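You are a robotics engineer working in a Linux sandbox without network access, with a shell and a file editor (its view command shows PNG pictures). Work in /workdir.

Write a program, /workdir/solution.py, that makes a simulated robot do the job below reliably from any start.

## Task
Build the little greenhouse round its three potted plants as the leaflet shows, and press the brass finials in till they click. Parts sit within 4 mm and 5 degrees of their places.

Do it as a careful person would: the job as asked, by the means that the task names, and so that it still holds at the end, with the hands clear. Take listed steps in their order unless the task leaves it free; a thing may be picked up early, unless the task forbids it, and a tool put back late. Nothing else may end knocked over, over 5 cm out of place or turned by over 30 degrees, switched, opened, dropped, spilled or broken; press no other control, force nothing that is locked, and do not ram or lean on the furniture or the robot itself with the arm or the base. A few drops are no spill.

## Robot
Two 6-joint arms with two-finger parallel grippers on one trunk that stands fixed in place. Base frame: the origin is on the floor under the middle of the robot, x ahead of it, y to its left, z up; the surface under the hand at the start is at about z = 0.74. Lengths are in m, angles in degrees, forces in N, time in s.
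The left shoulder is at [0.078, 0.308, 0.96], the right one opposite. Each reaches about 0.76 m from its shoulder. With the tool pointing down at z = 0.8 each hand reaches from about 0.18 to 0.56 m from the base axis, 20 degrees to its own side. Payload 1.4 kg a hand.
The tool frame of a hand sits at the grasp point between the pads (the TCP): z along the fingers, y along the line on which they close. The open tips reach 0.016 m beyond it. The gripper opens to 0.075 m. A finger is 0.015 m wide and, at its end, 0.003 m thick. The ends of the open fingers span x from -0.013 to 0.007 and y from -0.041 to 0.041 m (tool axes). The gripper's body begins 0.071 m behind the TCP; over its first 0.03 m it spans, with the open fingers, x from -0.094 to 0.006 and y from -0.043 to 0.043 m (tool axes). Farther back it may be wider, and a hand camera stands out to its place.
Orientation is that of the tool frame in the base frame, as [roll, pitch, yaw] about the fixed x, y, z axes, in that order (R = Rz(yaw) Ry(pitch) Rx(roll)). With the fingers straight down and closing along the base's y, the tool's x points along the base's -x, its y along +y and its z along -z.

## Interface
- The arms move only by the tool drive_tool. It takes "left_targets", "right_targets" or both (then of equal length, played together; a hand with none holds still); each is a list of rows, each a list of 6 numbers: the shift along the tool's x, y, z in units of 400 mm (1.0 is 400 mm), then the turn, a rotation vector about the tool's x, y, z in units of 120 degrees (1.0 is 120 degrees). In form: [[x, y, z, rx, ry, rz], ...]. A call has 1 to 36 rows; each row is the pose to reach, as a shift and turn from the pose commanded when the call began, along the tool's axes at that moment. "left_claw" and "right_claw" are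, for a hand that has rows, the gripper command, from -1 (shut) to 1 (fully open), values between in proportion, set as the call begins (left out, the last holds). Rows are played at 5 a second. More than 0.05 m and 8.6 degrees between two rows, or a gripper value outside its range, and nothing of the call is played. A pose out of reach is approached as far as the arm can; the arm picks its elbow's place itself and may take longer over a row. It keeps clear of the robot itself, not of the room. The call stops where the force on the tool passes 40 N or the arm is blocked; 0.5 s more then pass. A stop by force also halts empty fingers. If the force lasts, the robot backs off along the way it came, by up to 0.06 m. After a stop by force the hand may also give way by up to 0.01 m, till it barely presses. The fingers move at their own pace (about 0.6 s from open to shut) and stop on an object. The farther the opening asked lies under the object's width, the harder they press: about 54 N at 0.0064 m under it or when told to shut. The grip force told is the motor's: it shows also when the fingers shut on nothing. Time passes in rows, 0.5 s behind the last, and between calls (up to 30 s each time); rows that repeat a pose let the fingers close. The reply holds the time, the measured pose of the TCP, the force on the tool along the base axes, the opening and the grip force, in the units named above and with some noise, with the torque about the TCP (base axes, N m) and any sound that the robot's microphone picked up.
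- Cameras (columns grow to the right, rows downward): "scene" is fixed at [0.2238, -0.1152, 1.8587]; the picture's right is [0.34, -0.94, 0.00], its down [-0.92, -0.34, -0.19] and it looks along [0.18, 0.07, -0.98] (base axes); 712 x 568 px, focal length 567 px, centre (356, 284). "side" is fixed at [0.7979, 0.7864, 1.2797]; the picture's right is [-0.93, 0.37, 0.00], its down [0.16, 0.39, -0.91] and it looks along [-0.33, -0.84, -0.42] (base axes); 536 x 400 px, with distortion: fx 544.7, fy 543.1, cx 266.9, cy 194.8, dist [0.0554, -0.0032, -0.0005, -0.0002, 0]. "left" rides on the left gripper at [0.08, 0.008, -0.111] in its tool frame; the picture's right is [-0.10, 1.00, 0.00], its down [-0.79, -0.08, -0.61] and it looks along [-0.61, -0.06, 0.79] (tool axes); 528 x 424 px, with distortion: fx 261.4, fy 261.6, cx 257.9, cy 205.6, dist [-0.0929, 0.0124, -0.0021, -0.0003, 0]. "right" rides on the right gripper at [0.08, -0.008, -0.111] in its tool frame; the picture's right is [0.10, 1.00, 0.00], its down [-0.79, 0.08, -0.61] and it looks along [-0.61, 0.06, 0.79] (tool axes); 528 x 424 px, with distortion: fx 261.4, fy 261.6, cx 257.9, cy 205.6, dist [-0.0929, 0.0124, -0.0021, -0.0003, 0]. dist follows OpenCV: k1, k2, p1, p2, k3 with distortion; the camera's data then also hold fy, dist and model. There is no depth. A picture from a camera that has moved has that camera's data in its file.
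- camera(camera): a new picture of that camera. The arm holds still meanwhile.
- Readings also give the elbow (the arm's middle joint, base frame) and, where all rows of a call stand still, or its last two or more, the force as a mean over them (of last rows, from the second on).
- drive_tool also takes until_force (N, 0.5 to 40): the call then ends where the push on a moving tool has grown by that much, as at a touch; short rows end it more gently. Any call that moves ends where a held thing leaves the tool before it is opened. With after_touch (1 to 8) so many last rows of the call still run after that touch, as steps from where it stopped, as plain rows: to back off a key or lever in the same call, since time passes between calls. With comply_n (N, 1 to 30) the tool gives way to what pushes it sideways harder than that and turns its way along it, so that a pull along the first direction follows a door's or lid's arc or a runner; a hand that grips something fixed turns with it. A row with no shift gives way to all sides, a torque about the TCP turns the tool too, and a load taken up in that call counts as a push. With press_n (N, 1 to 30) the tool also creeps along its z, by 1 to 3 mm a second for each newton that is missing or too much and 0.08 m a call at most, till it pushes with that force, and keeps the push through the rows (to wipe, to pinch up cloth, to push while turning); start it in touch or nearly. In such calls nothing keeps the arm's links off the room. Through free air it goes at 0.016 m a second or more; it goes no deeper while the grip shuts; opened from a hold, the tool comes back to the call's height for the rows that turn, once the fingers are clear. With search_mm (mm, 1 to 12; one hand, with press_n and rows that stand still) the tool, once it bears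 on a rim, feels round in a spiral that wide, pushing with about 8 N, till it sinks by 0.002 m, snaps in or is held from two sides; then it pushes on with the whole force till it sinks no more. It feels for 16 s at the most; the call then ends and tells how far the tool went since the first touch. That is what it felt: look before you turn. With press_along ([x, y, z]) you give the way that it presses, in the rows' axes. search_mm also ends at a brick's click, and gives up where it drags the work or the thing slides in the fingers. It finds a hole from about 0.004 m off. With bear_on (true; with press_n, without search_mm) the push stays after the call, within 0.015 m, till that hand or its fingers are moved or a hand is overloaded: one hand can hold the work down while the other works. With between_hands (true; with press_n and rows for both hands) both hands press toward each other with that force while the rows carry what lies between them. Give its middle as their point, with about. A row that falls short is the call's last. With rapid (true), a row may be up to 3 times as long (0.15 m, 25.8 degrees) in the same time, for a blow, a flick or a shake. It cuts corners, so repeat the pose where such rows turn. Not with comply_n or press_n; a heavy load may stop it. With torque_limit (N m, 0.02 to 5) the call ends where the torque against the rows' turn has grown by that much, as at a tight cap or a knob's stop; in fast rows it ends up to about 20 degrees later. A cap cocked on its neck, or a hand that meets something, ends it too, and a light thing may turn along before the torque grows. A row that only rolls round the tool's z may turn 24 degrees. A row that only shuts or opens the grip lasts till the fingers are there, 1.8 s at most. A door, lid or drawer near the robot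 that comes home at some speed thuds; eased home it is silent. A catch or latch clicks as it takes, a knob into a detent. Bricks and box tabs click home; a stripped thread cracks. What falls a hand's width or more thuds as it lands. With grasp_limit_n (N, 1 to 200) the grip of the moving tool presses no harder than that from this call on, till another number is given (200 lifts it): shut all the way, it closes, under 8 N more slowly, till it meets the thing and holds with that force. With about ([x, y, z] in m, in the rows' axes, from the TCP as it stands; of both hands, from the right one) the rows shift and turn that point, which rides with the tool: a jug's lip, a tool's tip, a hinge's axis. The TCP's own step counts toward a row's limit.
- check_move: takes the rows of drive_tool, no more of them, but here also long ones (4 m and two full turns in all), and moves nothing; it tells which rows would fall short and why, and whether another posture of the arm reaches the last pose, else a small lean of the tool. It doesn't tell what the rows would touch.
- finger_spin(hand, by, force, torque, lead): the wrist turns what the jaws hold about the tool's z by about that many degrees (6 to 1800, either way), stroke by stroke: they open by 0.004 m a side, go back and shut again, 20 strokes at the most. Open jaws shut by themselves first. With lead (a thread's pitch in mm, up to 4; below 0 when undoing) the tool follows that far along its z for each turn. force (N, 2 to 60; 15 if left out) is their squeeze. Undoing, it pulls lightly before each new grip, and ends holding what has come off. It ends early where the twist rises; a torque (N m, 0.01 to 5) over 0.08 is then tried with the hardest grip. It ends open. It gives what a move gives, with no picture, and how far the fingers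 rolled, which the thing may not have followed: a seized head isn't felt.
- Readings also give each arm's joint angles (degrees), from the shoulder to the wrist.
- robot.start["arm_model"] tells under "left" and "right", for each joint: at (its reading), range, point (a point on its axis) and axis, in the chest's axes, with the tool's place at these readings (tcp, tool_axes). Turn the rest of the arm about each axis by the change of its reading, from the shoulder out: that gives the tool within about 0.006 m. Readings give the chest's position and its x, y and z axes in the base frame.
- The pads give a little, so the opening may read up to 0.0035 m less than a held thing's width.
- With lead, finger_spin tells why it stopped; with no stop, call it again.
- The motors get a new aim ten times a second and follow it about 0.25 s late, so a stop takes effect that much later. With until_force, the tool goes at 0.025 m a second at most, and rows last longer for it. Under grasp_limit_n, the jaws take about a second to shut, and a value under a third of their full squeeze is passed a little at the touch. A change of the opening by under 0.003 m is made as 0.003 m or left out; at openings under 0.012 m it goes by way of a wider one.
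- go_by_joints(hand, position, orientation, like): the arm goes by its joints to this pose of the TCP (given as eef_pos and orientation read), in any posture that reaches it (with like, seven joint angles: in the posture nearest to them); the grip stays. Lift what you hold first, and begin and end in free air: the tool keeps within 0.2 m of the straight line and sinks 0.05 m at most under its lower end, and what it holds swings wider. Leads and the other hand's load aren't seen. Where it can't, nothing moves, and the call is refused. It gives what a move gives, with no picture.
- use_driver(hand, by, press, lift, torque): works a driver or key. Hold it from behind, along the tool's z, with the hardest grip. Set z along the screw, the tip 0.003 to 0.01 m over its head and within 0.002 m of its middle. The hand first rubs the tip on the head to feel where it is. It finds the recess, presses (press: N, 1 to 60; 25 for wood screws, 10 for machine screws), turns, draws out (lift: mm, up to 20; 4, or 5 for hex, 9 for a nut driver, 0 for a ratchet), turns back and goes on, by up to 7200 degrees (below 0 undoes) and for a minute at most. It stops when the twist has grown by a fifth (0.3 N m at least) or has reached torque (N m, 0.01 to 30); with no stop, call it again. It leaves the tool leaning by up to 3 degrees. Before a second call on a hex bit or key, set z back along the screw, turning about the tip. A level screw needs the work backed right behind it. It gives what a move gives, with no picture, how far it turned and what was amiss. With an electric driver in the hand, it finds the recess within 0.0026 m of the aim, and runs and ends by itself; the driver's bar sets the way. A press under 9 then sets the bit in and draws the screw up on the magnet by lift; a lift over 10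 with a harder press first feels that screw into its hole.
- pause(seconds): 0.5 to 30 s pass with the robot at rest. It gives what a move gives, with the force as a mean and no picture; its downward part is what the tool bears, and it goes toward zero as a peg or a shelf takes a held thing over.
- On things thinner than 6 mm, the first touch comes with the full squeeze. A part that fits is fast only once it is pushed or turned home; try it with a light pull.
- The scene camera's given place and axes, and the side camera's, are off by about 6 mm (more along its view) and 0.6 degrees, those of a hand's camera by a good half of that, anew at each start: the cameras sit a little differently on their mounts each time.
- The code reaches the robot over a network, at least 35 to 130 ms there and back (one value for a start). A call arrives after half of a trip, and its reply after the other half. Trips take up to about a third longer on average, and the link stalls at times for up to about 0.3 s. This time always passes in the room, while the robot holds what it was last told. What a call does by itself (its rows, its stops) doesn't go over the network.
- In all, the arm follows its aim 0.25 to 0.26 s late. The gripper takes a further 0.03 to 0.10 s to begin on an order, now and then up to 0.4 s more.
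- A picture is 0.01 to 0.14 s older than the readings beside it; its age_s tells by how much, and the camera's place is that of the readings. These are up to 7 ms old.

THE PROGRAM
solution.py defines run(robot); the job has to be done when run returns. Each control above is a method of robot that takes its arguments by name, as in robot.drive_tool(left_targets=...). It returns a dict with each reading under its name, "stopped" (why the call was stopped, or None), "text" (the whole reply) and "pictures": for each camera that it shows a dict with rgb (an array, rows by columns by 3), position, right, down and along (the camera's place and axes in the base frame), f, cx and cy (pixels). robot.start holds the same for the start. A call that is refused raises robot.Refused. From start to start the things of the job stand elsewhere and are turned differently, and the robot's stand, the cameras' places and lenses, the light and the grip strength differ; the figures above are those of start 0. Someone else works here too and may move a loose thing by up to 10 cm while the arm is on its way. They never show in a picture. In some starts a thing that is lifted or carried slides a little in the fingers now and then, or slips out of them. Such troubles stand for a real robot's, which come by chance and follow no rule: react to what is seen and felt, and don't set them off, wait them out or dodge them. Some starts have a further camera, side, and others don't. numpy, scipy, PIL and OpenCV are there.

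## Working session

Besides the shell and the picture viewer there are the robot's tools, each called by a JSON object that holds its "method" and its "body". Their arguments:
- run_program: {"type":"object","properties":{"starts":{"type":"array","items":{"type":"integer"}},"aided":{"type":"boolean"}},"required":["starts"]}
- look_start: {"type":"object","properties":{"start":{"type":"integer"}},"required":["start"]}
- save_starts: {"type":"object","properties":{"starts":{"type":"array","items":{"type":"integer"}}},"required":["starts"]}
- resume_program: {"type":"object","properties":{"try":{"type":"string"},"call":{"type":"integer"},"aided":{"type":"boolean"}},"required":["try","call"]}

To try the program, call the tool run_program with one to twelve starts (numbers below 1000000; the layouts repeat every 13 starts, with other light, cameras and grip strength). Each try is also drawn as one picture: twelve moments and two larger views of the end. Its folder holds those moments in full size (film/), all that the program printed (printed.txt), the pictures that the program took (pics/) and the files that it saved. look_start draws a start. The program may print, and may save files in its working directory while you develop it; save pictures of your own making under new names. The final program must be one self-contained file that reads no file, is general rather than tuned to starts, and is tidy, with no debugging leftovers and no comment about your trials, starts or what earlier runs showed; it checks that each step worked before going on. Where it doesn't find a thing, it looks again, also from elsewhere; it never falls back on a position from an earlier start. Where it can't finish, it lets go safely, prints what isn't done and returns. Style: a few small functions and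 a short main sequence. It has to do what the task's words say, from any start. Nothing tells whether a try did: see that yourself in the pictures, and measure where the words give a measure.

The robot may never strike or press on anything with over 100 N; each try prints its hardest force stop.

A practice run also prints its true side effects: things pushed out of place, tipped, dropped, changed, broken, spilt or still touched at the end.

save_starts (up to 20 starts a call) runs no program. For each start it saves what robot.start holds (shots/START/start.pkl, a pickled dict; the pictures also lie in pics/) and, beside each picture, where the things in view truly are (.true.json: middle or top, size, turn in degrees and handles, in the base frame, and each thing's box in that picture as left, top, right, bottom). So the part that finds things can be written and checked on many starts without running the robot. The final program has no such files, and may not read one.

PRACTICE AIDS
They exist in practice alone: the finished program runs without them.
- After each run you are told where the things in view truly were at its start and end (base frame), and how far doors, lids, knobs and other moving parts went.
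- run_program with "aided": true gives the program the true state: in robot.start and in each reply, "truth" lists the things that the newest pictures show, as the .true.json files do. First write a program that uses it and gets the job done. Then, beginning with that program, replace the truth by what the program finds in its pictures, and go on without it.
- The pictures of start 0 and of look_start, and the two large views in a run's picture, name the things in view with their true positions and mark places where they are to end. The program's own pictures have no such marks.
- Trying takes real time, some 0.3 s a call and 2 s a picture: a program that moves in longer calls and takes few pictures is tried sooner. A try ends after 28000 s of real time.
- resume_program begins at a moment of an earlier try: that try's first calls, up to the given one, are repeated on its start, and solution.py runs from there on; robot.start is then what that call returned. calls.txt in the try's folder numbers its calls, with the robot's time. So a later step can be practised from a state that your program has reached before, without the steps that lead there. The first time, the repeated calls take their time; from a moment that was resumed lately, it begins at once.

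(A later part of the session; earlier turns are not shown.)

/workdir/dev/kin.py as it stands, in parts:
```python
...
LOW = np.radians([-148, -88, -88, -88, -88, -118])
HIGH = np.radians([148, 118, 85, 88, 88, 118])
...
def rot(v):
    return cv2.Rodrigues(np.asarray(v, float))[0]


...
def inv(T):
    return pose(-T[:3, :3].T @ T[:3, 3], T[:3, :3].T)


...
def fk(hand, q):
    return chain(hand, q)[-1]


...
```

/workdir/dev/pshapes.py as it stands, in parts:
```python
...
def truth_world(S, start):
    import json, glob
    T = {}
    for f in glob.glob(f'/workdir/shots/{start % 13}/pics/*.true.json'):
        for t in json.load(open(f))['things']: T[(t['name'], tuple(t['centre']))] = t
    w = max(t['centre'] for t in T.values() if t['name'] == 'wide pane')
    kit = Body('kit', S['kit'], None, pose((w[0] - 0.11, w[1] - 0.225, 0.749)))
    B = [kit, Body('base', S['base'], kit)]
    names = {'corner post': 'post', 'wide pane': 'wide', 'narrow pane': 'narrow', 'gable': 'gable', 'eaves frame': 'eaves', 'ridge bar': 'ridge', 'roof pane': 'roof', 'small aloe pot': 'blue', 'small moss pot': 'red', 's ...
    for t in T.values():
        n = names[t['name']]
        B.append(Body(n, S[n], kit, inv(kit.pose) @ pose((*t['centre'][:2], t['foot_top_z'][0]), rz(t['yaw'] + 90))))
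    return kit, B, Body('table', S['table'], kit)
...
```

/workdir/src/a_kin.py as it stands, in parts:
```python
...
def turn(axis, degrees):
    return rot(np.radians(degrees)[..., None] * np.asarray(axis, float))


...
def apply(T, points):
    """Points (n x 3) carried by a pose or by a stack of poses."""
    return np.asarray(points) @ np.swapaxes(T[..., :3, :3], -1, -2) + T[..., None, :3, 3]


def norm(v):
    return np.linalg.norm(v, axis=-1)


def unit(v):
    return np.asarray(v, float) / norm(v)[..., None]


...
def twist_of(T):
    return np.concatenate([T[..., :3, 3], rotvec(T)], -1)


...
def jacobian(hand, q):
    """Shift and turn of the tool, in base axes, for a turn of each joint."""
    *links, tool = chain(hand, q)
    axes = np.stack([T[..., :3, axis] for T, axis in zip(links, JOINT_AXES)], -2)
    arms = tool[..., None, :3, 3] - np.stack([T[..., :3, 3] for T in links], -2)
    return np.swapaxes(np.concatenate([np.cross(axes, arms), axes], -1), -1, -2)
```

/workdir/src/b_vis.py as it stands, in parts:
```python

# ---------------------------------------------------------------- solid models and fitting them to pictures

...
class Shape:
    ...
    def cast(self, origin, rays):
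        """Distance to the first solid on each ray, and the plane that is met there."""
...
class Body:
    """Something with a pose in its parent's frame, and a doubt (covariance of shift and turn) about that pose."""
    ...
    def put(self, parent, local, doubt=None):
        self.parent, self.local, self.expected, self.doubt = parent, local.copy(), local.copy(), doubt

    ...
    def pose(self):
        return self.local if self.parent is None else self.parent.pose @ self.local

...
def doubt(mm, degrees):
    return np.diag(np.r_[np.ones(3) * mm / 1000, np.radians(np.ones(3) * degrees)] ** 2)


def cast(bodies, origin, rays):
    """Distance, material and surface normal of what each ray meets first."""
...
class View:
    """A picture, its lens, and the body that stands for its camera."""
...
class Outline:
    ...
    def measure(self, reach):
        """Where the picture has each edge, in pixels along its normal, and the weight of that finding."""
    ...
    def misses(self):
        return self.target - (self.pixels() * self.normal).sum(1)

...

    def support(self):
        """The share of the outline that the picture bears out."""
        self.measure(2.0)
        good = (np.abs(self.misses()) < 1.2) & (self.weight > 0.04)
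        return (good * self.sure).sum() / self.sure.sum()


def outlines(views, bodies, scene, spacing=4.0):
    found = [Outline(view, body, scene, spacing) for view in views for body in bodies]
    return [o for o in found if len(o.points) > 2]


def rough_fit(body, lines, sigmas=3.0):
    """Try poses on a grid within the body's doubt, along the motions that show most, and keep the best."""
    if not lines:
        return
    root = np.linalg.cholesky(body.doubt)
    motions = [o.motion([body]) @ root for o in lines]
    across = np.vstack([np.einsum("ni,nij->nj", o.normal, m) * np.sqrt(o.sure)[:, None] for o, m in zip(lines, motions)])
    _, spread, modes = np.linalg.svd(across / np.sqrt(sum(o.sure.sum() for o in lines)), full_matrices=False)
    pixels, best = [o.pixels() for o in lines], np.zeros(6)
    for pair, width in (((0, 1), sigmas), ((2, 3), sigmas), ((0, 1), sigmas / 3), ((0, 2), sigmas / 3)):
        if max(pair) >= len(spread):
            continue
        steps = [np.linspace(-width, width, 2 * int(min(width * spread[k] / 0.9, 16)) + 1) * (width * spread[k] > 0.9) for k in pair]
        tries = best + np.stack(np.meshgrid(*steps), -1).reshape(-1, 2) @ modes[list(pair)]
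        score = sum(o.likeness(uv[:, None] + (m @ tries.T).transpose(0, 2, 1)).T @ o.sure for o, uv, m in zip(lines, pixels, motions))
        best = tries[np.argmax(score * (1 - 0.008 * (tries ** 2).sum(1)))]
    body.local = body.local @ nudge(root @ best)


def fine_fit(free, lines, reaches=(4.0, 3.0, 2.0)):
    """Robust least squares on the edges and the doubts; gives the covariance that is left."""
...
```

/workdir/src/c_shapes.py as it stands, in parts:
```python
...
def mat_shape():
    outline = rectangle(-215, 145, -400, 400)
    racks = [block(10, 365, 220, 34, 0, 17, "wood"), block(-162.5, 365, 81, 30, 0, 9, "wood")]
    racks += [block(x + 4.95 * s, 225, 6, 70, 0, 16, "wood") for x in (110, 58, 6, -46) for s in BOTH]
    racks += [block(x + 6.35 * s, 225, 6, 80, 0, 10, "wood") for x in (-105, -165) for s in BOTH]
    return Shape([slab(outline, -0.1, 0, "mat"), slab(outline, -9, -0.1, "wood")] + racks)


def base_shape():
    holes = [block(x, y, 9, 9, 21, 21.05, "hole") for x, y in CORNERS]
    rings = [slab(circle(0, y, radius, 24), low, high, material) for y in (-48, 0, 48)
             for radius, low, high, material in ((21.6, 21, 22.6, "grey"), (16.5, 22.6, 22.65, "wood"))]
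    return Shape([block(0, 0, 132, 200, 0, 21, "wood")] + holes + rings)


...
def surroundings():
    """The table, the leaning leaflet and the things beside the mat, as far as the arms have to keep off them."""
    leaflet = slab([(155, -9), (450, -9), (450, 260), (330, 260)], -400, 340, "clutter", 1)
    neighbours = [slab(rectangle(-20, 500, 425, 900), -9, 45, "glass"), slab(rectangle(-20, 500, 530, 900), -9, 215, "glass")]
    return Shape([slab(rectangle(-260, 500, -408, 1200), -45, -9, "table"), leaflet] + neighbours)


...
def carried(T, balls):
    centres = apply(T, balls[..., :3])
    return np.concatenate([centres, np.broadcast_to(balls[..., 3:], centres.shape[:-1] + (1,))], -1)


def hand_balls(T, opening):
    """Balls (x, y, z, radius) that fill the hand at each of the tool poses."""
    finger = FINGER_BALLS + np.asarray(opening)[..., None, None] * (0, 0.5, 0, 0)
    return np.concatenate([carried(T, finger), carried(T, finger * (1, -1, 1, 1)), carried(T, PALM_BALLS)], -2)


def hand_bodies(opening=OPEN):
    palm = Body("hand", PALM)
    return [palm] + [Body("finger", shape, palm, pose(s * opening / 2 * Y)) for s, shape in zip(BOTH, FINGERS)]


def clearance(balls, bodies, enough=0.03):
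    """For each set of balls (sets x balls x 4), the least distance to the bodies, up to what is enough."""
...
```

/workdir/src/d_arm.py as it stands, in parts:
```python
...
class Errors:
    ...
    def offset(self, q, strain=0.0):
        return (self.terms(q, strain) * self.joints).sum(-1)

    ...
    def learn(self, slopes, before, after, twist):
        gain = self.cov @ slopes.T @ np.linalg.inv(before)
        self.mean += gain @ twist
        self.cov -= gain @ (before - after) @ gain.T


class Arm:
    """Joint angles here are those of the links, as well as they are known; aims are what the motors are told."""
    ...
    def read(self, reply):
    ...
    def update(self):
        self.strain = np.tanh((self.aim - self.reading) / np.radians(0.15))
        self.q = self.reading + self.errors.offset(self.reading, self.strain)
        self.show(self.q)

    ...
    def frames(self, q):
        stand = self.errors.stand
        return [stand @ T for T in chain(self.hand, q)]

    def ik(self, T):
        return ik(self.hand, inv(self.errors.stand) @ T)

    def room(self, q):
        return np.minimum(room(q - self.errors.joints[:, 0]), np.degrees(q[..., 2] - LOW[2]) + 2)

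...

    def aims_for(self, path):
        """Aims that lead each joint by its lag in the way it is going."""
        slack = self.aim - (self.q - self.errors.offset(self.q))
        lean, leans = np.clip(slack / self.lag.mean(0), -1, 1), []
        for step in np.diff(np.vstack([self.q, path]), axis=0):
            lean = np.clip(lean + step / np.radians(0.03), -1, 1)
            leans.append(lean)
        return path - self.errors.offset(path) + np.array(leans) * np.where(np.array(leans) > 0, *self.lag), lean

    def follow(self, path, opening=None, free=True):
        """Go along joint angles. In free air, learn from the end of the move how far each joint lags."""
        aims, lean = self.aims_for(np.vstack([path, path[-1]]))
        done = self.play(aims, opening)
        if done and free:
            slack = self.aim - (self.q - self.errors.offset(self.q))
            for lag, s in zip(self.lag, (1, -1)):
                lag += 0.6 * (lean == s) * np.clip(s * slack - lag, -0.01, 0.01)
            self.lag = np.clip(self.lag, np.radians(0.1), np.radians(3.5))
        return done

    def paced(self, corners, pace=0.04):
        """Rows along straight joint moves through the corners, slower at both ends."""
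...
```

```bash
cd /workdir; python - <<'EOF'
s=open('src/d_arm.py').read()
s=s.replace('''        slack = self.aim - (self.q - self.errors.offset(self.q))
        lean, leans = np.clip(slack / self.lag.mean(0), -1, 1), []
''','''        slack = self.slack()
        lean, leans = np.clip(slack / np.where(slack > 0, *self.lag), -1, 1), []
''').replace('''            slack = self.aim - (self.q - self.errors.offset(self.q))
            for lag, s in zip(self.lag, (1, -1)):
                lag += 0.6 * (lean == s) * np.clip(s * slack - lag, -0.01, 0.01)''','''            for lag, s in zip(self.lag, (1, -1)):
                lag += 0.6 * (lean == s) * np.clip(s * self.slack() - lag, -0.01, 0.01)''')
s=s.replace('''    def aims_for(self, path):''','''    def motors(self, q):
        return q - self.errors.offset(q - self.errors.joints[:, 0])

    def slack(self):
        return self.aim - self.motors(self.q)

    def aims_for(self, path):''').replace("return path - self.errors.offset(path) + np.array","return self.motors(path) + np.array")
open('src/d_arm.py','w').write(s)
EOF
cat > src/e_shop.py <<'EOF'


# ---------------------------------------------------------------- the workplace: what is where, looking at it, and getting about in it

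class Trouble(Exception):
    """A step did not work as planned; the caller looks again and tries anew."""


class Part(Body):
    def __init__(self, name, parent, local, unsure):
        super().__init__(name, KINDS[name].shape)
        self.kind, self.home, self.shown = KINDS[name], None, 0.0
        self.put(parent, local, unsure)


class Shop:
    def __init__(self, robot):
        self.robot, self.random = robot, np.random.default_rng(0)
        self.arms = [Arm(self, hand) for hand in HANDS]
        for arm in self.arms:
            arm.read(robot.start)
        self.mat, self.trunk = Body("mat", mat_shape()), Body("trunk", TRUNK)
        self.base, self.room = Body("base", base_shape(), self.mat), Body("room", surroundings(), self.mat)
        self.parts = []

    def call(self, control, **arguments):
        reply = getattr(self.robot, control)(**arguments)
        for arm in self.arms:
            arm.read(reply)
        return reply

    def other(self, arm):
        return self.arms[arm is self.arms[0]]

    def standing(self, but=None):
        """All that is not carried."""
        return [self.mat, self.base, self.room, self.trunk] + [p for p in self.parts if p.parent is self.mat and p is not but]

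    def obstacles(self, arm):
        other = self.other(arm)
        return self.standing() + other.bodies + [other.held] * bool(other.held)

    def everything(self):
        return [self.mat, self.base, self.room, self.trunk] + self.parts + self.arms[0].bodies + self.arms[1].bodies

    def view(self, arm):
        return View(self.robot.camera(camera=arm.hand)["pictures"][arm.hand], arm.eye)

    def look(self, arms, wanted=()):
        """Take pictures from these hands, and fit the hands and the parts in sight to them."""
        views, scene = [self.view(arm) for arm in arms], self.everything()
        movers = [arm for arm in self.arms if arm in arms or arm.held in wanted]
        slopes = [arm.errors.slopes(arm.q, arm.strain) for arm in movers]
        for arm, H in zip(movers, slopes):
            arm.body.doubt = H @ arm.errors.cov @ H.T + doubt(0.1, 0.02)
        known = [self.mat, self.base] + [p for p in self.parts if p.parent is self.mat and p not in wanted and norm(np.diag(p.doubt)[:3]) < 1e-5]
        for arm, view in zip(arms, views):
            if np.trace(arm.body.doubt[:3, :3]) > 0.003 ** 2:
                rough_fit(arm.body, outlines([view], known, scene, 8))
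        for part in wanted:
            rough_fit(part, outlines(views, [part], scene, 5), np.diag(np.diag(part.doubt)) + doubt(1.5, 0.5))
        for reaches, spacing in (((5.0, 3.0), 6), ((3.0, 2.0, 1.5), 4)):
            lines = outlines(views, known, scene, 1.5 * spacing) + outlines(views, wanted, scene, 0.75 * spacing)
            free = [arm.body for arm in movers] + [p for p in self.parts if any(o.body is p for o in lines)]
            left = fine_fit(free, lines, reaches)
        for part in self.parts:
            part.shown = support([o for o in lines if o.body is part])
        blocks = [left[6 * i:6 * i + 6, 6 * i:6 * i + 6] for i in range(len(free))]
        for part, block_left in zip(free[len(movers):], blocks[len(movers):]):
            part.put(part.parent, part.local if part.shown > 0.3 else part.expected, block_left + doubt(0.25, 0.25) if part.shown > 0.3 else part.doubt)
        for arm, H, block_left in zip(movers, slopes, blocks):
            arm.errors.learn(H, arm.body.doubt, block_left, twist_of(inv(arm.body.expected) @ arm.body.local))
            arm.update()
        return all(part.shown > 0.45 for part in wanted)

    def gaps(self, arm, q, opening, bodies):
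        """How far the arm and its load keep from the bodies, at each set of joint angles."""
        balls, own = arm.balls(q, opening)
        if arm.held:
            T = arm.frames(q)[-1] @ arm.held.local
            balls = np.concatenate([balls, carried(T, arm.held.kind.balls)], -2)
            if arm.held.name in ("blue", "red", "yellow"):
                own = np.where(T[..., 2, 2] > np.cos(np.radians(18)), own, -1)
        return np.minimum(clearance(balls, bodies), own + 0.02)

    def route(self, arm, goal, opening):
        """Corners of a clear way to the goal: straight if possible, else the shortest among some random raised ones."""
        bodies, start = self.obstacles(arm), arm.q
        ends = self.gaps(arm, np.array([start, goal]), opening, bodies)
        lift = np.array([0, -1, 0.1, 0.9, 0, 0])
        for spread in (0, 0.05, 0.12, 0.2, 0.3, 0.45):
            count = 80 if spread else 1
            shares = self.random.uniform((0, 0.7), (0.3, 1), (count, 2))[..., None]
            vias = start + shares * (goal - start) + spread * self.random.normal(size=(count, 2, 6))
            vias += (0.35 + spread) * bool(spread) * self.random.uniform(size=(count, 2, 1)) * lift
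            vias = np.clip(vias, np.minimum(LOW + 0.12, np.minimum(start, goal)), np.maximum(HIGH - 0.12, np.maximum(start, goal)))
            ways = np.concatenate([np.broadcast_to(start, (count, 1, 6)), vias, np.broadcast_to(goal, (count, 1, 6))], 1)
            ways = ways[np.argsort(norm(np.diff(ways, axis=1) * (1, 1, 1, 0.6, 0.5, 0.3)).sum(1))]
            for some in np.array_split(ways, (count + 7) // 8):
                q = np.concatenate([np.linspace(some[:, k], some[:, k + 1], n, axis=1) for k, n in enumerate((14, 26, 14))], 1)
                tips = fk(arm.hand, q)[..., :3, 3]
                needed = np.minimum(ends[0] + 0.2 * norm(tips - tips[:, :1]), ends[1] + 0.2 * norm(tips - tips[:, -1:])) - 0.003
                clear = np.all(self.gaps(arm, q, opening, bodies) >= np.minimum(needed, 0.022), 1)
                if clear.any():
                    return some[clear.argmax()]
        return None

    def go(self, arm, goal, opening=None):
        """Bring an arm to these joint angles, with the other one out of the way if need be."""
        other, width = self.other(arm), max(arm.opening, opening or 0)
        if self.gaps(arm, goal[None], width, other.bodies)[0] < 0.025 and not other.held:
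            self.park(other)
        corners = self.route(arm, goal, width)
        if corners is None and norm(other.q - self.resting(other)) > 0.2 and not other.held:
            self.park(other)
            corners = self.route(arm, goal, width)
        if corners is None or not arm.follow(arm.paced(corners), opening):
            raise Trouble(f"no clear way for the {arm.hand} arm")

    def resting(self, arm):
        return np.radians([38 * SIDE[arm.hand], 0, -5, 75, 0, 0])

    def park(self, arm):
        corners = self.route(arm, self.resting(arm), arm.opening)
        if corners is None or not arm.follow(arm.paced(corners)):
            raise Trouble(f"the {arm.hand} arm cannot get clear")

    def watch(self, arm, points, keep_off=(), near=0.2):
        """Bring an arm's camera to where it sees the points best, clear of the given balls."""
        count, middle = 1500, points.mean(0)
        back = turn(Z, self.random.uniform(0, 360, count)) @ turn(Y, self.random.uniform(15, 78, count)) @ Z
        side = unit(np.cross(Z, back))
        aimed = np.stack([side, np.cross(-back, side), -back], -1) @ turn(Z, self.random.uniform(-180, 180, count)) @ turn(X, -19)
        q = np.vstack([arm.q, arm.ik(pose(middle + back * self.random.uniform(near, near + 0.14, (count, 1)), aimed) @ inv(arm.eye.local))])
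        q = q[(arm.room(q) > 6) | (np.arange(len(q)) == 0)]
        balls, own = arm.balls(q, 0.0)
        clear = (own > 0.01) & (clearance(balls, self.standing() + list(keep_off), 0.04) > 0.03)
        if not clear.any():
            return False
        q, eyes = q[clear], arm.frames(q[clear])[-1] @ arm.eye.local
        seen = apply(inv(eyes), points)
        framed = (np.abs(seen[..., 0]) < 0.75 * seen[..., 2]) & (np.abs(seen[..., 1] + 0.38 * seen[..., 2]) < 0.32 * seen[..., 2])
        costs = 6 * norm(seen).mean(1) + 4 * (1 - framed.mean(1)) + 0.25 * norm(q - arm.q) + 0.4 * (norm(q - arm.q) > 0)
        costs += 1.5 * (unit(eyes[:, :3, 3] - middle)[:, 2] - 0.6) ** 2
        best = np.argsort(costs)[:60]
        for i in best:
            rays = points - eyes[i, :3, 3]
            costs[i] += 4 * np.mean(cast(self.standing() + list(keep_off), eyes[i, :3, 3], unit(rays))[0] < norm(rays) - 0.02)
        goal = q[best[costs[best].argmin()]]
        if norm(goal - arm.q) > 0:
            self.go(arm, goal, 0.0)
        return True
EOF
cat > src/f_plan.py <<'EOF'


# ---------------------------------------------------------------- choosing grips

STANDOFF, PASSING, PARKING = 0.035, 4.0, 3.0


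class Grips:
    """Tool poses in a part's frame, each with the width between the pads, a cost, and the skew at which it is taken."""

    def __init__(self, poses, widths, costs, skews=None):
        self.poses, self.widths, self.costs = poses, widths, costs
        self.skews = np.zeros(len(poses)) if skews is None else skews

    def __getitem__(self, which):
        which = np.atleast_1d(which)
        return Grips(self.poses[which], self.widths[which], self.costs[which], self.skews[which])

    def __len__(self):
        return len(self.poses)

    def times(self, count):
        return self[np.tile(np.arange(len(self)), count)]

    def turned(self, turns):
        more = self.times(len(turns))
        more.poses = (turns[:, None] @ self.poses).reshape(-1, 4, 4)
        return more

    def skewed(self, skews):
        more = self.times(len(skews))
        more.skews = np.repeat(skews, len(self))
        return more

    def taken(self):
        return self.poses @ pose(R=turn(X, self.skews))

    def opening(self):
        return np.minimum(self.widths + 0.018 + 0.0007 * np.abs(self.skews), OPEN)


def grips_of(kind):
    """Every pinch of a kind from all round its closing axis, where the fingers keep off the part."""
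    poses, widths, costs = [], [], []
    for (point, axis, width, bite, cost), s in itertools.product(kind.pinches, BOTH):
        ahead = -X if axis[2] else -Z
        R = np.c_[np.cross(s * axis, ahead), s * axis, ahead] @ turn(Y, np.arange(-180, 180, 7.5))
        poses += list(pose(mm(*point), R) @ pose(mm(0, 0, bite - 16)))
        widths, costs = widths + [width / 1000] * len(R), costs + [cost] * len(R)
    grips = Grips(np.array(poses), np.array(widths), np.array(costs))
    balls = hand_balls(grips.poses, grips.widths + 0.008)
    deep = (np.arange(balls.shape[1]) >= 2 * len(FINGER_BALLS))
    part = [Body("part", kind.shape)]
    return grips[(clearance(balls[:, ~deep], part) > 0.002) & (clearance(balls[:, deep], part) > 0.008)]


def best_few(costs, count):
    order = np.argsort(costs)[:count]
    return order[np.isfinite(costs[order])]


def ease(arm, T, opening, bodies):
    """A cost for each tool pose that grows near the ends of the joints' ranges and near the bodies; infinite beyond."""
    q, costs = arm.ik(T), np.full(len(T), np.inf)
    left = arm.room(q)
    ok = np.flatnonzero(left > 3)
    if len(ok):
        balls, own = arm.balls(q[ok], np.broadcast_to(opening, len(T))[ok])
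        gap = 1000 * np.minimum(clearance(balls, bodies, 0.01), own)
        costs[ok] = np.where(gap > 2, (np.maximum(10 - left[ok], 0) / 5) ** 2 + (np.maximum(9 - gap, 0) / 4) ** 2, np.inf)
    return costs


def ease_along(arm, T, shifts, opening, bodies, costs):
    """The worst ease on a passage, for the poses whose cost so far is finite."""
    costs, opening = costs.copy(), np.broadcast_to(opening, len(T))
    for shift in shifts:
        ok = np.isfinite(costs)
        costs[ok] = np.maximum(costs[ok], ease(arm, pose(np.broadcast_to(shift, (len(T), 3))[ok]) @ T[ok], opening[ok], bodies))
    return costs


def ease_to_leave(arm, T, opening, bodies, costs, up=Z):
    """The best way for open fingers to come and go: backward, upward or between. Gives costs and ways."""
    ways = [unit(k * up - (1 - k) * T[:, :3, 2] + 1e-6) for k in (0.5, 1, 0)]
    tries = np.array([ease_along(arm, T, [way * STANDOFF * k for k in (1, 0.3, 0.65)], opening, bodies, costs) + 0.05 * i
                      for i, way in enumerate(ways)])
    return tries.min(0), np.array(ways)[tries.argmin(0), np.arange(len(T))]


class Plan:
    """How a part gets to its place: straight from a grip, by way of the other hand, or by way of a new spot on the mat."""

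    def __init__(self, shop, part, place, depth):
        self.shop, self.part, self.kind, self.depth = shop, part, part.kind, depth
        self.goals = shop.mat.pose @ place @ self.kind.turns
        self.bodies, self.grips, self.memo = shop.standing(but=part), grips_of(part.kind), {}

    def remembered(self, key, work):
        if key not in self.memo:
            self.memo[key] = work()
        return self.memo[key]

    def placing(self, arm, grips):
        """Cost of setting the part from each grip, with the best (turn of the goal, height of release) for it."""
        choices = list(itertools.product(self.goals, self.kind.drops))
        T = np.concatenate([pose(drop * Z) @ goal @ grips.poses for goal, drop in choices])
        drops, opening = np.repeat([drop for _, drop in choices], len(grips)), np.tile(grips.widths, len(choices))
        rises = [(share * (self.depth + 0.015 - drops))[:, None] * Z for share in (1, 0.5, 0.15)]
        costs = ease(arm, T, opening + 0.011, self.bodies)
        costs = ease_along(arm, T, rises, opening, self.bodies, costs)
        costs = ease_to_leave(arm, T, opening + 0.011, self.bodies + [Body("goal", self.kind.shape, None, self.goals[0])], costs)[0]
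        ok = np.isfinite(costs)
        costs[ok] += 4 * np.abs(jacobian(arm.hand, arm.ik(T[ok]))[:, 2, 3:]).sum(1) + 80 * drops[ok] + (1 + T[ok, 2, 2]) / 2
        costs = costs.reshape(len(choices), -1)
        return costs.min(0) + grips.costs, [choices[i] for i in costs.argmin(0)]

    def picking(self, arm, grips, where):
        """Cost of taking each grip on the part where it lies, and the way to come in."""
        T = pose(0.003 * Z) @ where @ grips.taken()
        bodies = self.bodies + [Body("part", self.kind.shape, None, where)] * (where.ndim == 2)
        costs = np.where(np.abs(T[:, 2, 1]) < 0.1 + 0.016 * np.abs(grips.skews), 0, np.inf)
        costs = ease_along(arm, T, [0 * Z, 0.03 * Z], grips.opening(), bodies, costs)
        costs, ways = ease_to_leave(arm, T, grips.opening(), bodies, costs)
        return costs + (grips.skews / 9) ** 2 + 0.5 * (grips.skews != 0), ways

    def worth(self, arm, passes):
        """The grips from which an arm does best, with that many passes allowed, and their costs."""
        def work():
            if passes:
                grips = self.grips[self.shop.random.permutation(len(self.grips))[:90]]
                costs = self.passing(arm, grips, passes)[0] + grips.costs
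            else:
                grips, costs = self.grips, self.placing(arm, self.grips)[0]
            best = best_few(costs, 24)
            return grips[best], costs[best]
        return self.remembered((arm.hand, passes), work)

    def meetings(self, arm, count):
        """Random poses of a hand in the room in front of the robot, with its joints far from their ends."""
        random = self.shop.random
        R = rot(unit(random.normal(size=(6 * count, 3))) * random.uniform(0, np.pi, (6 * count, 1))) @ turn(Y, 130)
        T = pose(random.uniform((0.25, -0.15, 0.93), (0.5, 0.2, 1.12), (6 * count, 3)), R)
        return T[arm.room(arm.ik(T)) > 15]

    def passing(self, arm, grips, passes):
        """Cost of going on from each grip by passing the part to the other hand, and that hand's grip."""
        other = self.shop.other(arm)
        takes, values = self.worth(other, passes - 1)
        takes, values = takes.turned(self.kind.turns), np.tile(values, len(self.kind.turns))
        meetings = self.remembered(arm.hand, lambda: self.meetings(arm, 200))
        costs, chosen = np.full(len(grips), np.inf), [None] * len(grips)
        for i in range(len(grips) if len(takes) else 0):
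            relative = inv(grips.poses[i]) @ takes.poses
            gaps = clearance(hand_balls(relative, takes.opening()), hand_bodies(grips.widths[i] + 0.014), 0.035)
            totals = np.where(gaps > 0.016, values + PASSING + 100 * (0.035 - gaps), np.inf)
            for k in best_few(totals, 6):
                if np.sum(other.room(other.ik(meetings @ relative[k])) > 10) > 2:
                    costs[i], chosen[i] = totals[k], takes[k]
                    break
        return costs, chosen

    def spots(self):
        """Free spots on the mat from which the part can go straight to its place, and their costs."""
        random, count = self.shop.random, 400
        lying = turn(Y, 90) if self.name == "finial" else np.eye(3)
        middle = np.c_[random.uniform((-0.19, -0.33), (0.06, 0.33), (count, 2)), np.full(count, np.abs(lying[2]) @ (self.kind.shape.high - self.kind.shape.middle))]
        spots = pose(middle, turn(Z, random.uniform(0, 360, count)) @ lying) @ pose(-self.kind.shape.middle)
        on_mat = np.all(np.abs(apply(spots, self.kind.balls[:, :3])[..., :2] - mm(-35, 0)) < mm(172, 392), (1, 2))
        spots = self.shop.mat.pose @ spots[on_mat]
        spots = spots[clearance(carried(pose(0.02 * Z) @ spots, self.kind.balls * (1, 1, 1, 0) + (0, 0, 0, 0.018)), self.bodies) > 0][:60]
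        costs = np.full(len(spots), np.inf)
        for arm in self.shop.arms:
            grips, values = self.worth(arm, 0)
            grips, values = grips.turned(self.kind.turns), np.tile(values, len(self.kind.turns))
            if len(grips) and len(spots):
                picks = self.picking(arm, grips.times(len(spots)), np.repeat(spots, len(grips), 0))[0]
                costs = np.minimum(costs, (picks.reshape(len(spots), -1) + values).min(1))
        best = best_few(costs, 16)
        return spots[best], costs[best]

    def parking(self, arm, grips):
        """Cost of going on from each grip by setting the part down elsewhere, and where."""
        spots, values = self.remembered("spots", self.spots) if self.name in LOOSE else ([], [])
        if not len(spots):
            return np.full(len(grips), np.inf), [None] * len(grips)
        spots, values = (spots[:, None] @ self.kind.turns).reshape(-1, 4, 4), np.repeat(values, len(self.kind.turns))
        tries = grips.times(len(spots))
        tries.skews[:] = 0
        costs = self.picking(arm, tries, np.repeat(spots, len(grips), 0))[0].reshape(len(spots), -1) + values[:, None]
        return costs.min(0) + PARKING, spots[costs.argmin(0)]

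    @property
    def name(self):
        return self.part.name

    def onward(self, arm, grips, good_enough):
        """For each grip the cheapest way on, as (cost, what to do, how). Dearer ways are worked out only if needed."""
        ways = (("place", 0, lambda: self.placing(arm, grips)), ("park", PARKING, lambda: self.parking(arm, grips)),
                ("pass", PASSING, lambda: self.passing(arm, grips, 1)), ("pass", 2 * PASSING, lambda: self.passing(arm, grips, 2)))
        best = [(np.inf, None, None)] * len(grips)
        for what, least, work in ways:
            if min(b[0] for b in best) > least + good_enough:
                costs, hows = work()
                best = [(c, what, how) if c < b[0] else b for c, how, b in zip(costs + (what != "place") * grips.costs / 2, hows, best)]
        return best

    def first_grip(self):
        """The arm, the grip and the way in with which to take the part up."""
        count = len(self.kind.turns) * len(self.kind.skews)
        grips, found = self.grips.turned(self.kind.turns).skewed(self.kind.skews), []
        floor = min(self.worth(arm, 0)[1].min(initial=np.inf) for arm in self.shop.arms)
        options = [(arm, *self.picking(arm, grips, self.part.pose)) for arm in self.shop.arms]
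        for arm, costs, ways in options:
            totals = costs + np.tile(self.placing(arm, self.grips)[0], count)
            found += [(totals[i], arm, grips[i], ways[i]) for i in best_few(totals, 1)]
        for arm, costs, ways in options:
            some = best_few(costs + grips.costs + self.shop.random.uniform(0, 1.5, len(costs)), 40)
            if len(some) and min([f[0] for f in found], default=np.inf) > floor + PARKING + costs.min():
                found += [(costs[i] + on[0], arm, grips[i], ways[i]) for i, on in zip(some, self.onward(arm, grips[some], floor + 2))]
        cost, arm, grip, way = min(found, key=lambda f: f[0], default=(np.inf,) * 4)
        if not np.isfinite(cost):
            raise Trouble(f"no grip on the {self.name} leads to its place")
        self.cost = cost
        return arm, grip, way
EOF
python - <<'EOF'
s=open('/workdir/src/b_vis.py').read()
a=s.index('    def support(self):');b=s.index('def outlines(')
s=s[:a].rstrip()+'''


def support(lines):
    """The share of some outlines that the pictures bear out."""
    for o in lines:
        o.measure(2.0)
    good = sum(o.sure @ ((np.abs(o.misses()) < 1.2) & (o.weight > 0.04)) for o in lines)
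    return good / (sum(o.sure.sum() for o in lines) + 2)


'''+s[b:]
s=s.replace('def rough_fit(body, lines, sigmas=3.0):','def rough_fit(body, lines, unsure=None, sigmas=3.0):').replace('np.linalg.cholesky(body.doubt)','np.linalg.cholesky(body.doubt if unsure is None else unsure)')
open('/workdir/src/b_vis.py','w').write(s)
EOF
cat > dev/off.py <<'EOF'
"""offline shop from saved starts"""
import time,sys,pickle,json,glob
for f in sorted(glob.glob('/workdir/src/[a-h]_*.py')): exec(compile(open(f).read(),f,'exec'))
np.set_printoptions(precision=2,suppress=True,linewidth=200)
NAMES={'corner post':'post','wide pane':'wide','narrow pane':'narrow','gable':'gable','eaves frame':'eaves','ridge bar':'ridge','roof pane':'roof','small aloe pot':'blue','small moss pot':'red','small houseleek pot':'yellow'}
def truth(start):
    T={}
    for f in glob.glob(f'/workdir/shots/{start%13}/pics/*.true.json'):
        for t in json.load(open(f))['things']: T[(t['name'],tuple(t['centre']))]=t
    w=max(t['centre'] for t in T.values() if t['name']=='wide pane')
    K=pose((w[0]-.11,w[1]-.225,.749))
    return K,[(NAMES[t['name']],inv(K)@pose((*t['centre'][:2],t['foot_top_z'][0]),turn(Z,t['yaw']+90.))) for t in T.values()]
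class Fake:
    def __init__(s,start): s.start=pickle.load(open(f'/workdir/shots/{start%13}/start.pkl','rb'))
def offline(start):
    shop=Shop(Fake(start));K,L=truth(start);shop.mat.put(None,K)
    shop.parts=[Part(n,shop.mat,pose(p),doubt(.5,.5)) for n,p in RACKED]+[Part(n,shop.mat,T,doubt(1,1)) for n,T in L if n in LOOSE]
    rng=np.random.default_rng(start)
    for n in ('roof','roof','finial','finial')[sum(p.name=='roof' for p in shop.parts):]:
        while 1:
            T=pose((rng.uniform(-.22,.1),rng.uniform(-.35,.35),.006*(n=='finial')),turn(Z,rng.uniform(0,360))@(turn(Y,90.) if n=='finial' else np.eye(3)))
            if clearance(carried(pose(.012*Z)@K@T,KINDS[n].balls)[None],shop.standing())[0]>.008:break
        shop.parts.append(Part(n,shop.mat,T,doubt(1,1)))
    return shop
EOF
cat > dev/g3.py <<'EOF'
exec(open('/workdir/dev/off.py').read())
for start in map(int,sys.argv[1:]):
    shop=offline(start);print('START',start,shop.mat.pose[:2,3])
    for name,place,depth in STEPS:
        t0=time.time();res=[]
        for part in [p for p in shop.parts if p.name==name and p.home is None]:
            plan=Plan(shop,part,place,depth/1000)
            try: g=plan.first_grip();res.append((plan.cost,part,plan,g))
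            except Trouble as e: pass
        if not res: print('  FAIL',name)
        else:
            c,part,plan,(arm,g,way)=min(res,key=lambda r:r[0]);s=f'  {name:7s}{c:5.1f} {arm.hand[0]} tilt {np.degrees(np.arccos(np.clip(-(part.pose@g.poses[0])[2,2],-1,1))):3.0f} skew {g.skews[0]:3.0f}'
            for k in range(4):
                c,what,how=plan.onward(arm,g,min(plan.worth(a,0)[1].min(initial=99) for a in shop.arms)+2)[0];s+=f' > {what} {c:.1f}'
                if what!='pass':break
                arm,g=shop.other(arm),how
            if what=='place': s+=f' tilt {np.degrees(np.arccos(np.clip(-(how[0]@g.poses[0])[2,2],-1,1))):3.0f} drop {how[1]*1000:.0f} at {g.poses[0,:3,3]*1000}'
            print(s,f'({time.time()-t0:.1f}s)')
        part.put(shop.mat,place,doubt(.5,.5));part.home=place
EOF
python dev/g3.py 0 1
```

```text
START 0 [ 0.56 -0.12]
  FAIL red
  blue     3.9 r tilt  23 skew   0 > place 2.4 tilt  23 drop 0 at [-2.68  0.   39.47] (0.2s)
  yellow   3.1 r tilt   0 skew   0 > place 1.8 tilt   0 drop 0 at [ 0.  0. 40.] (0.2s)
  post     2.3 l tilt  53 skew   0 > place 2.0 tilt  53 drop 0 at [-2.38  0.   76.83] (0.8s)
  FAIL post
  post     2.1 l tilt  30 skew   0 > place 1.7 tilt  30 drop 0 at [-1.5  0.  77.6] (0.4s)
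  post     2.4 l tilt  68 skew   0 > place 2.1 tilt  68 drop 0 at [-2.77  0.   76.15] (0.2s)
  wide    13.6 r tilt  53 skew  16 > pass 9.7 > place 5.0 tilt  90 drop 18 at [ 0. 32. 95.] (0.6s)
  wide     5.6 l tilt  60 skew -16 > place 1.8 tilt  60 drop 0 at [ 0.    6.93 92.  ] (0.3s)
  narrow   5.5 r tilt  75 skew   0 > place 4.8 tilt  75 drop 18 at [ 0.   16.27 97.07] (0.7s)
  narrow   1.8 l tilt  53 skew   0 > place 1.8 tilt  53 drop 0 at [-0.   -5.65 92.87] (0.3s)
  eaves    3.5 r tilt  23 skew   0 > place 1.8 tilt  23 drop 0 at [-19.21 -73.5   17.16] (0.1s)
  gable    1.1 r tilt  23 skew   0 > place 1.1 tilt  23 drop 0 at [-0.   -2.68 38.47] (0.3s)
  gable    1.3 r tilt  30 skew   0 > place 1.3 tilt  30 drop 0 at [-0.   -3.5  38.06] (0.2s)
  ridge    3.5 r tilt  60 skew   0 > place 2.9 tilt  60 drop 0 at [ 0.   27.79 15.5 ] (0.1s)
  FAIL finial
  FAIL finial
  roof     1.8 r tilt  68 skew   0 > place 1.6 tilt  48 drop 0 at [-6.53 -6.53 17.83] (0.6s)
  roof     1.2 r tilt   8 skew   0 > place 1.1 tilt  24 drop 0 at [ 1.31 -0.   23.91] (0.4s)
START 1 [ 0.46 -0.02]
  red      3.1 l tilt   0 skew   0 > place 1.7 tilt   0 drop 0 at [ 0.  0. 40.] (0.3s)
  blue     3.1 l tilt   0 skew   0 > place 1.8 tilt   0 drop 0 at [ 0.  0. 40.] (0.2s)
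  yellow   3.1 r tilt   0 skew   0 > place 1.8 tilt   0 drop 0 at [ 0.  0. 40.] (0.3s)
  post     2.1 l tilt  30 skew   0 > place 1.6 tilt  30 drop 0 at [-0.  -1.5 77.6] (0.7s)
  post     2.3 l tilt  53 skew   0 > place 2.0 tilt  53 drop 0 at [-2.38  0.   76.83] (0.6s)
  post     1.8 l tilt   8 skew   0 > place 1.3 tilt   8 drop 0 at [ 0.    0.39 77.97] (0.4s)
  post     2.1 l tilt  30 skew   0 > place 1.7 tilt  30 drop 0 at [-1.5  0.  77.6] (0.2s)
  wide     1.6 l tilt  53 skew   0 > place 1.6 tilt  53 drop 0 at [ 0.    6.35 92.87] (2.2s)
  wide     1.7 l tilt  23 skew  -4 > place 1.0 tilt  23 drop 0 at [ 0.    3.06 95.39] (1.1s)
  narrow   1.7 l tilt  45 skew   0 > place 1.7 tilt  45 drop 0 at [-0.   -6.34 93.66] (0.7s)
  narrow   1.0 l tilt  23 skew   0 > place 1.0 tilt  23 drop 0 at [ 0.    3.06 95.39] (0.3s)
  eaves    2.2 r tilt   8 skew   0 > place 0.9 tilt   8 drop 0 at [-46.    -1.44  17.91] (0.2s)
  gable    1.1 r tilt  23 skew   0 > place 1.1 tilt  23 drop 0 at [-0.   -2.68 38.47] (0.3s)
  gable    0.9 l tilt  15 skew   0 > place 0.9 tilt  15 drop 0 at [ 0.    1.81 38.76] (0.2s)
  ridge    1.6 r tilt  23 skew   0 > place 1.0 tilt  23 drop 0 at [ 0.    3.44 19.31] (0.1s)
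  FAIL finial
  FAIL finial
  roof     1.9 r tilt  53 skew   0 > place 1.4 tilt  28 drop 0 at [-6.87 -3.97 20.09] (0.5s)
  roof     1.1 r tilt  15 skew   0 > place 0.9 tilt  17 drop 0 at [-2.59  0.   23.66] (0.5s)
```

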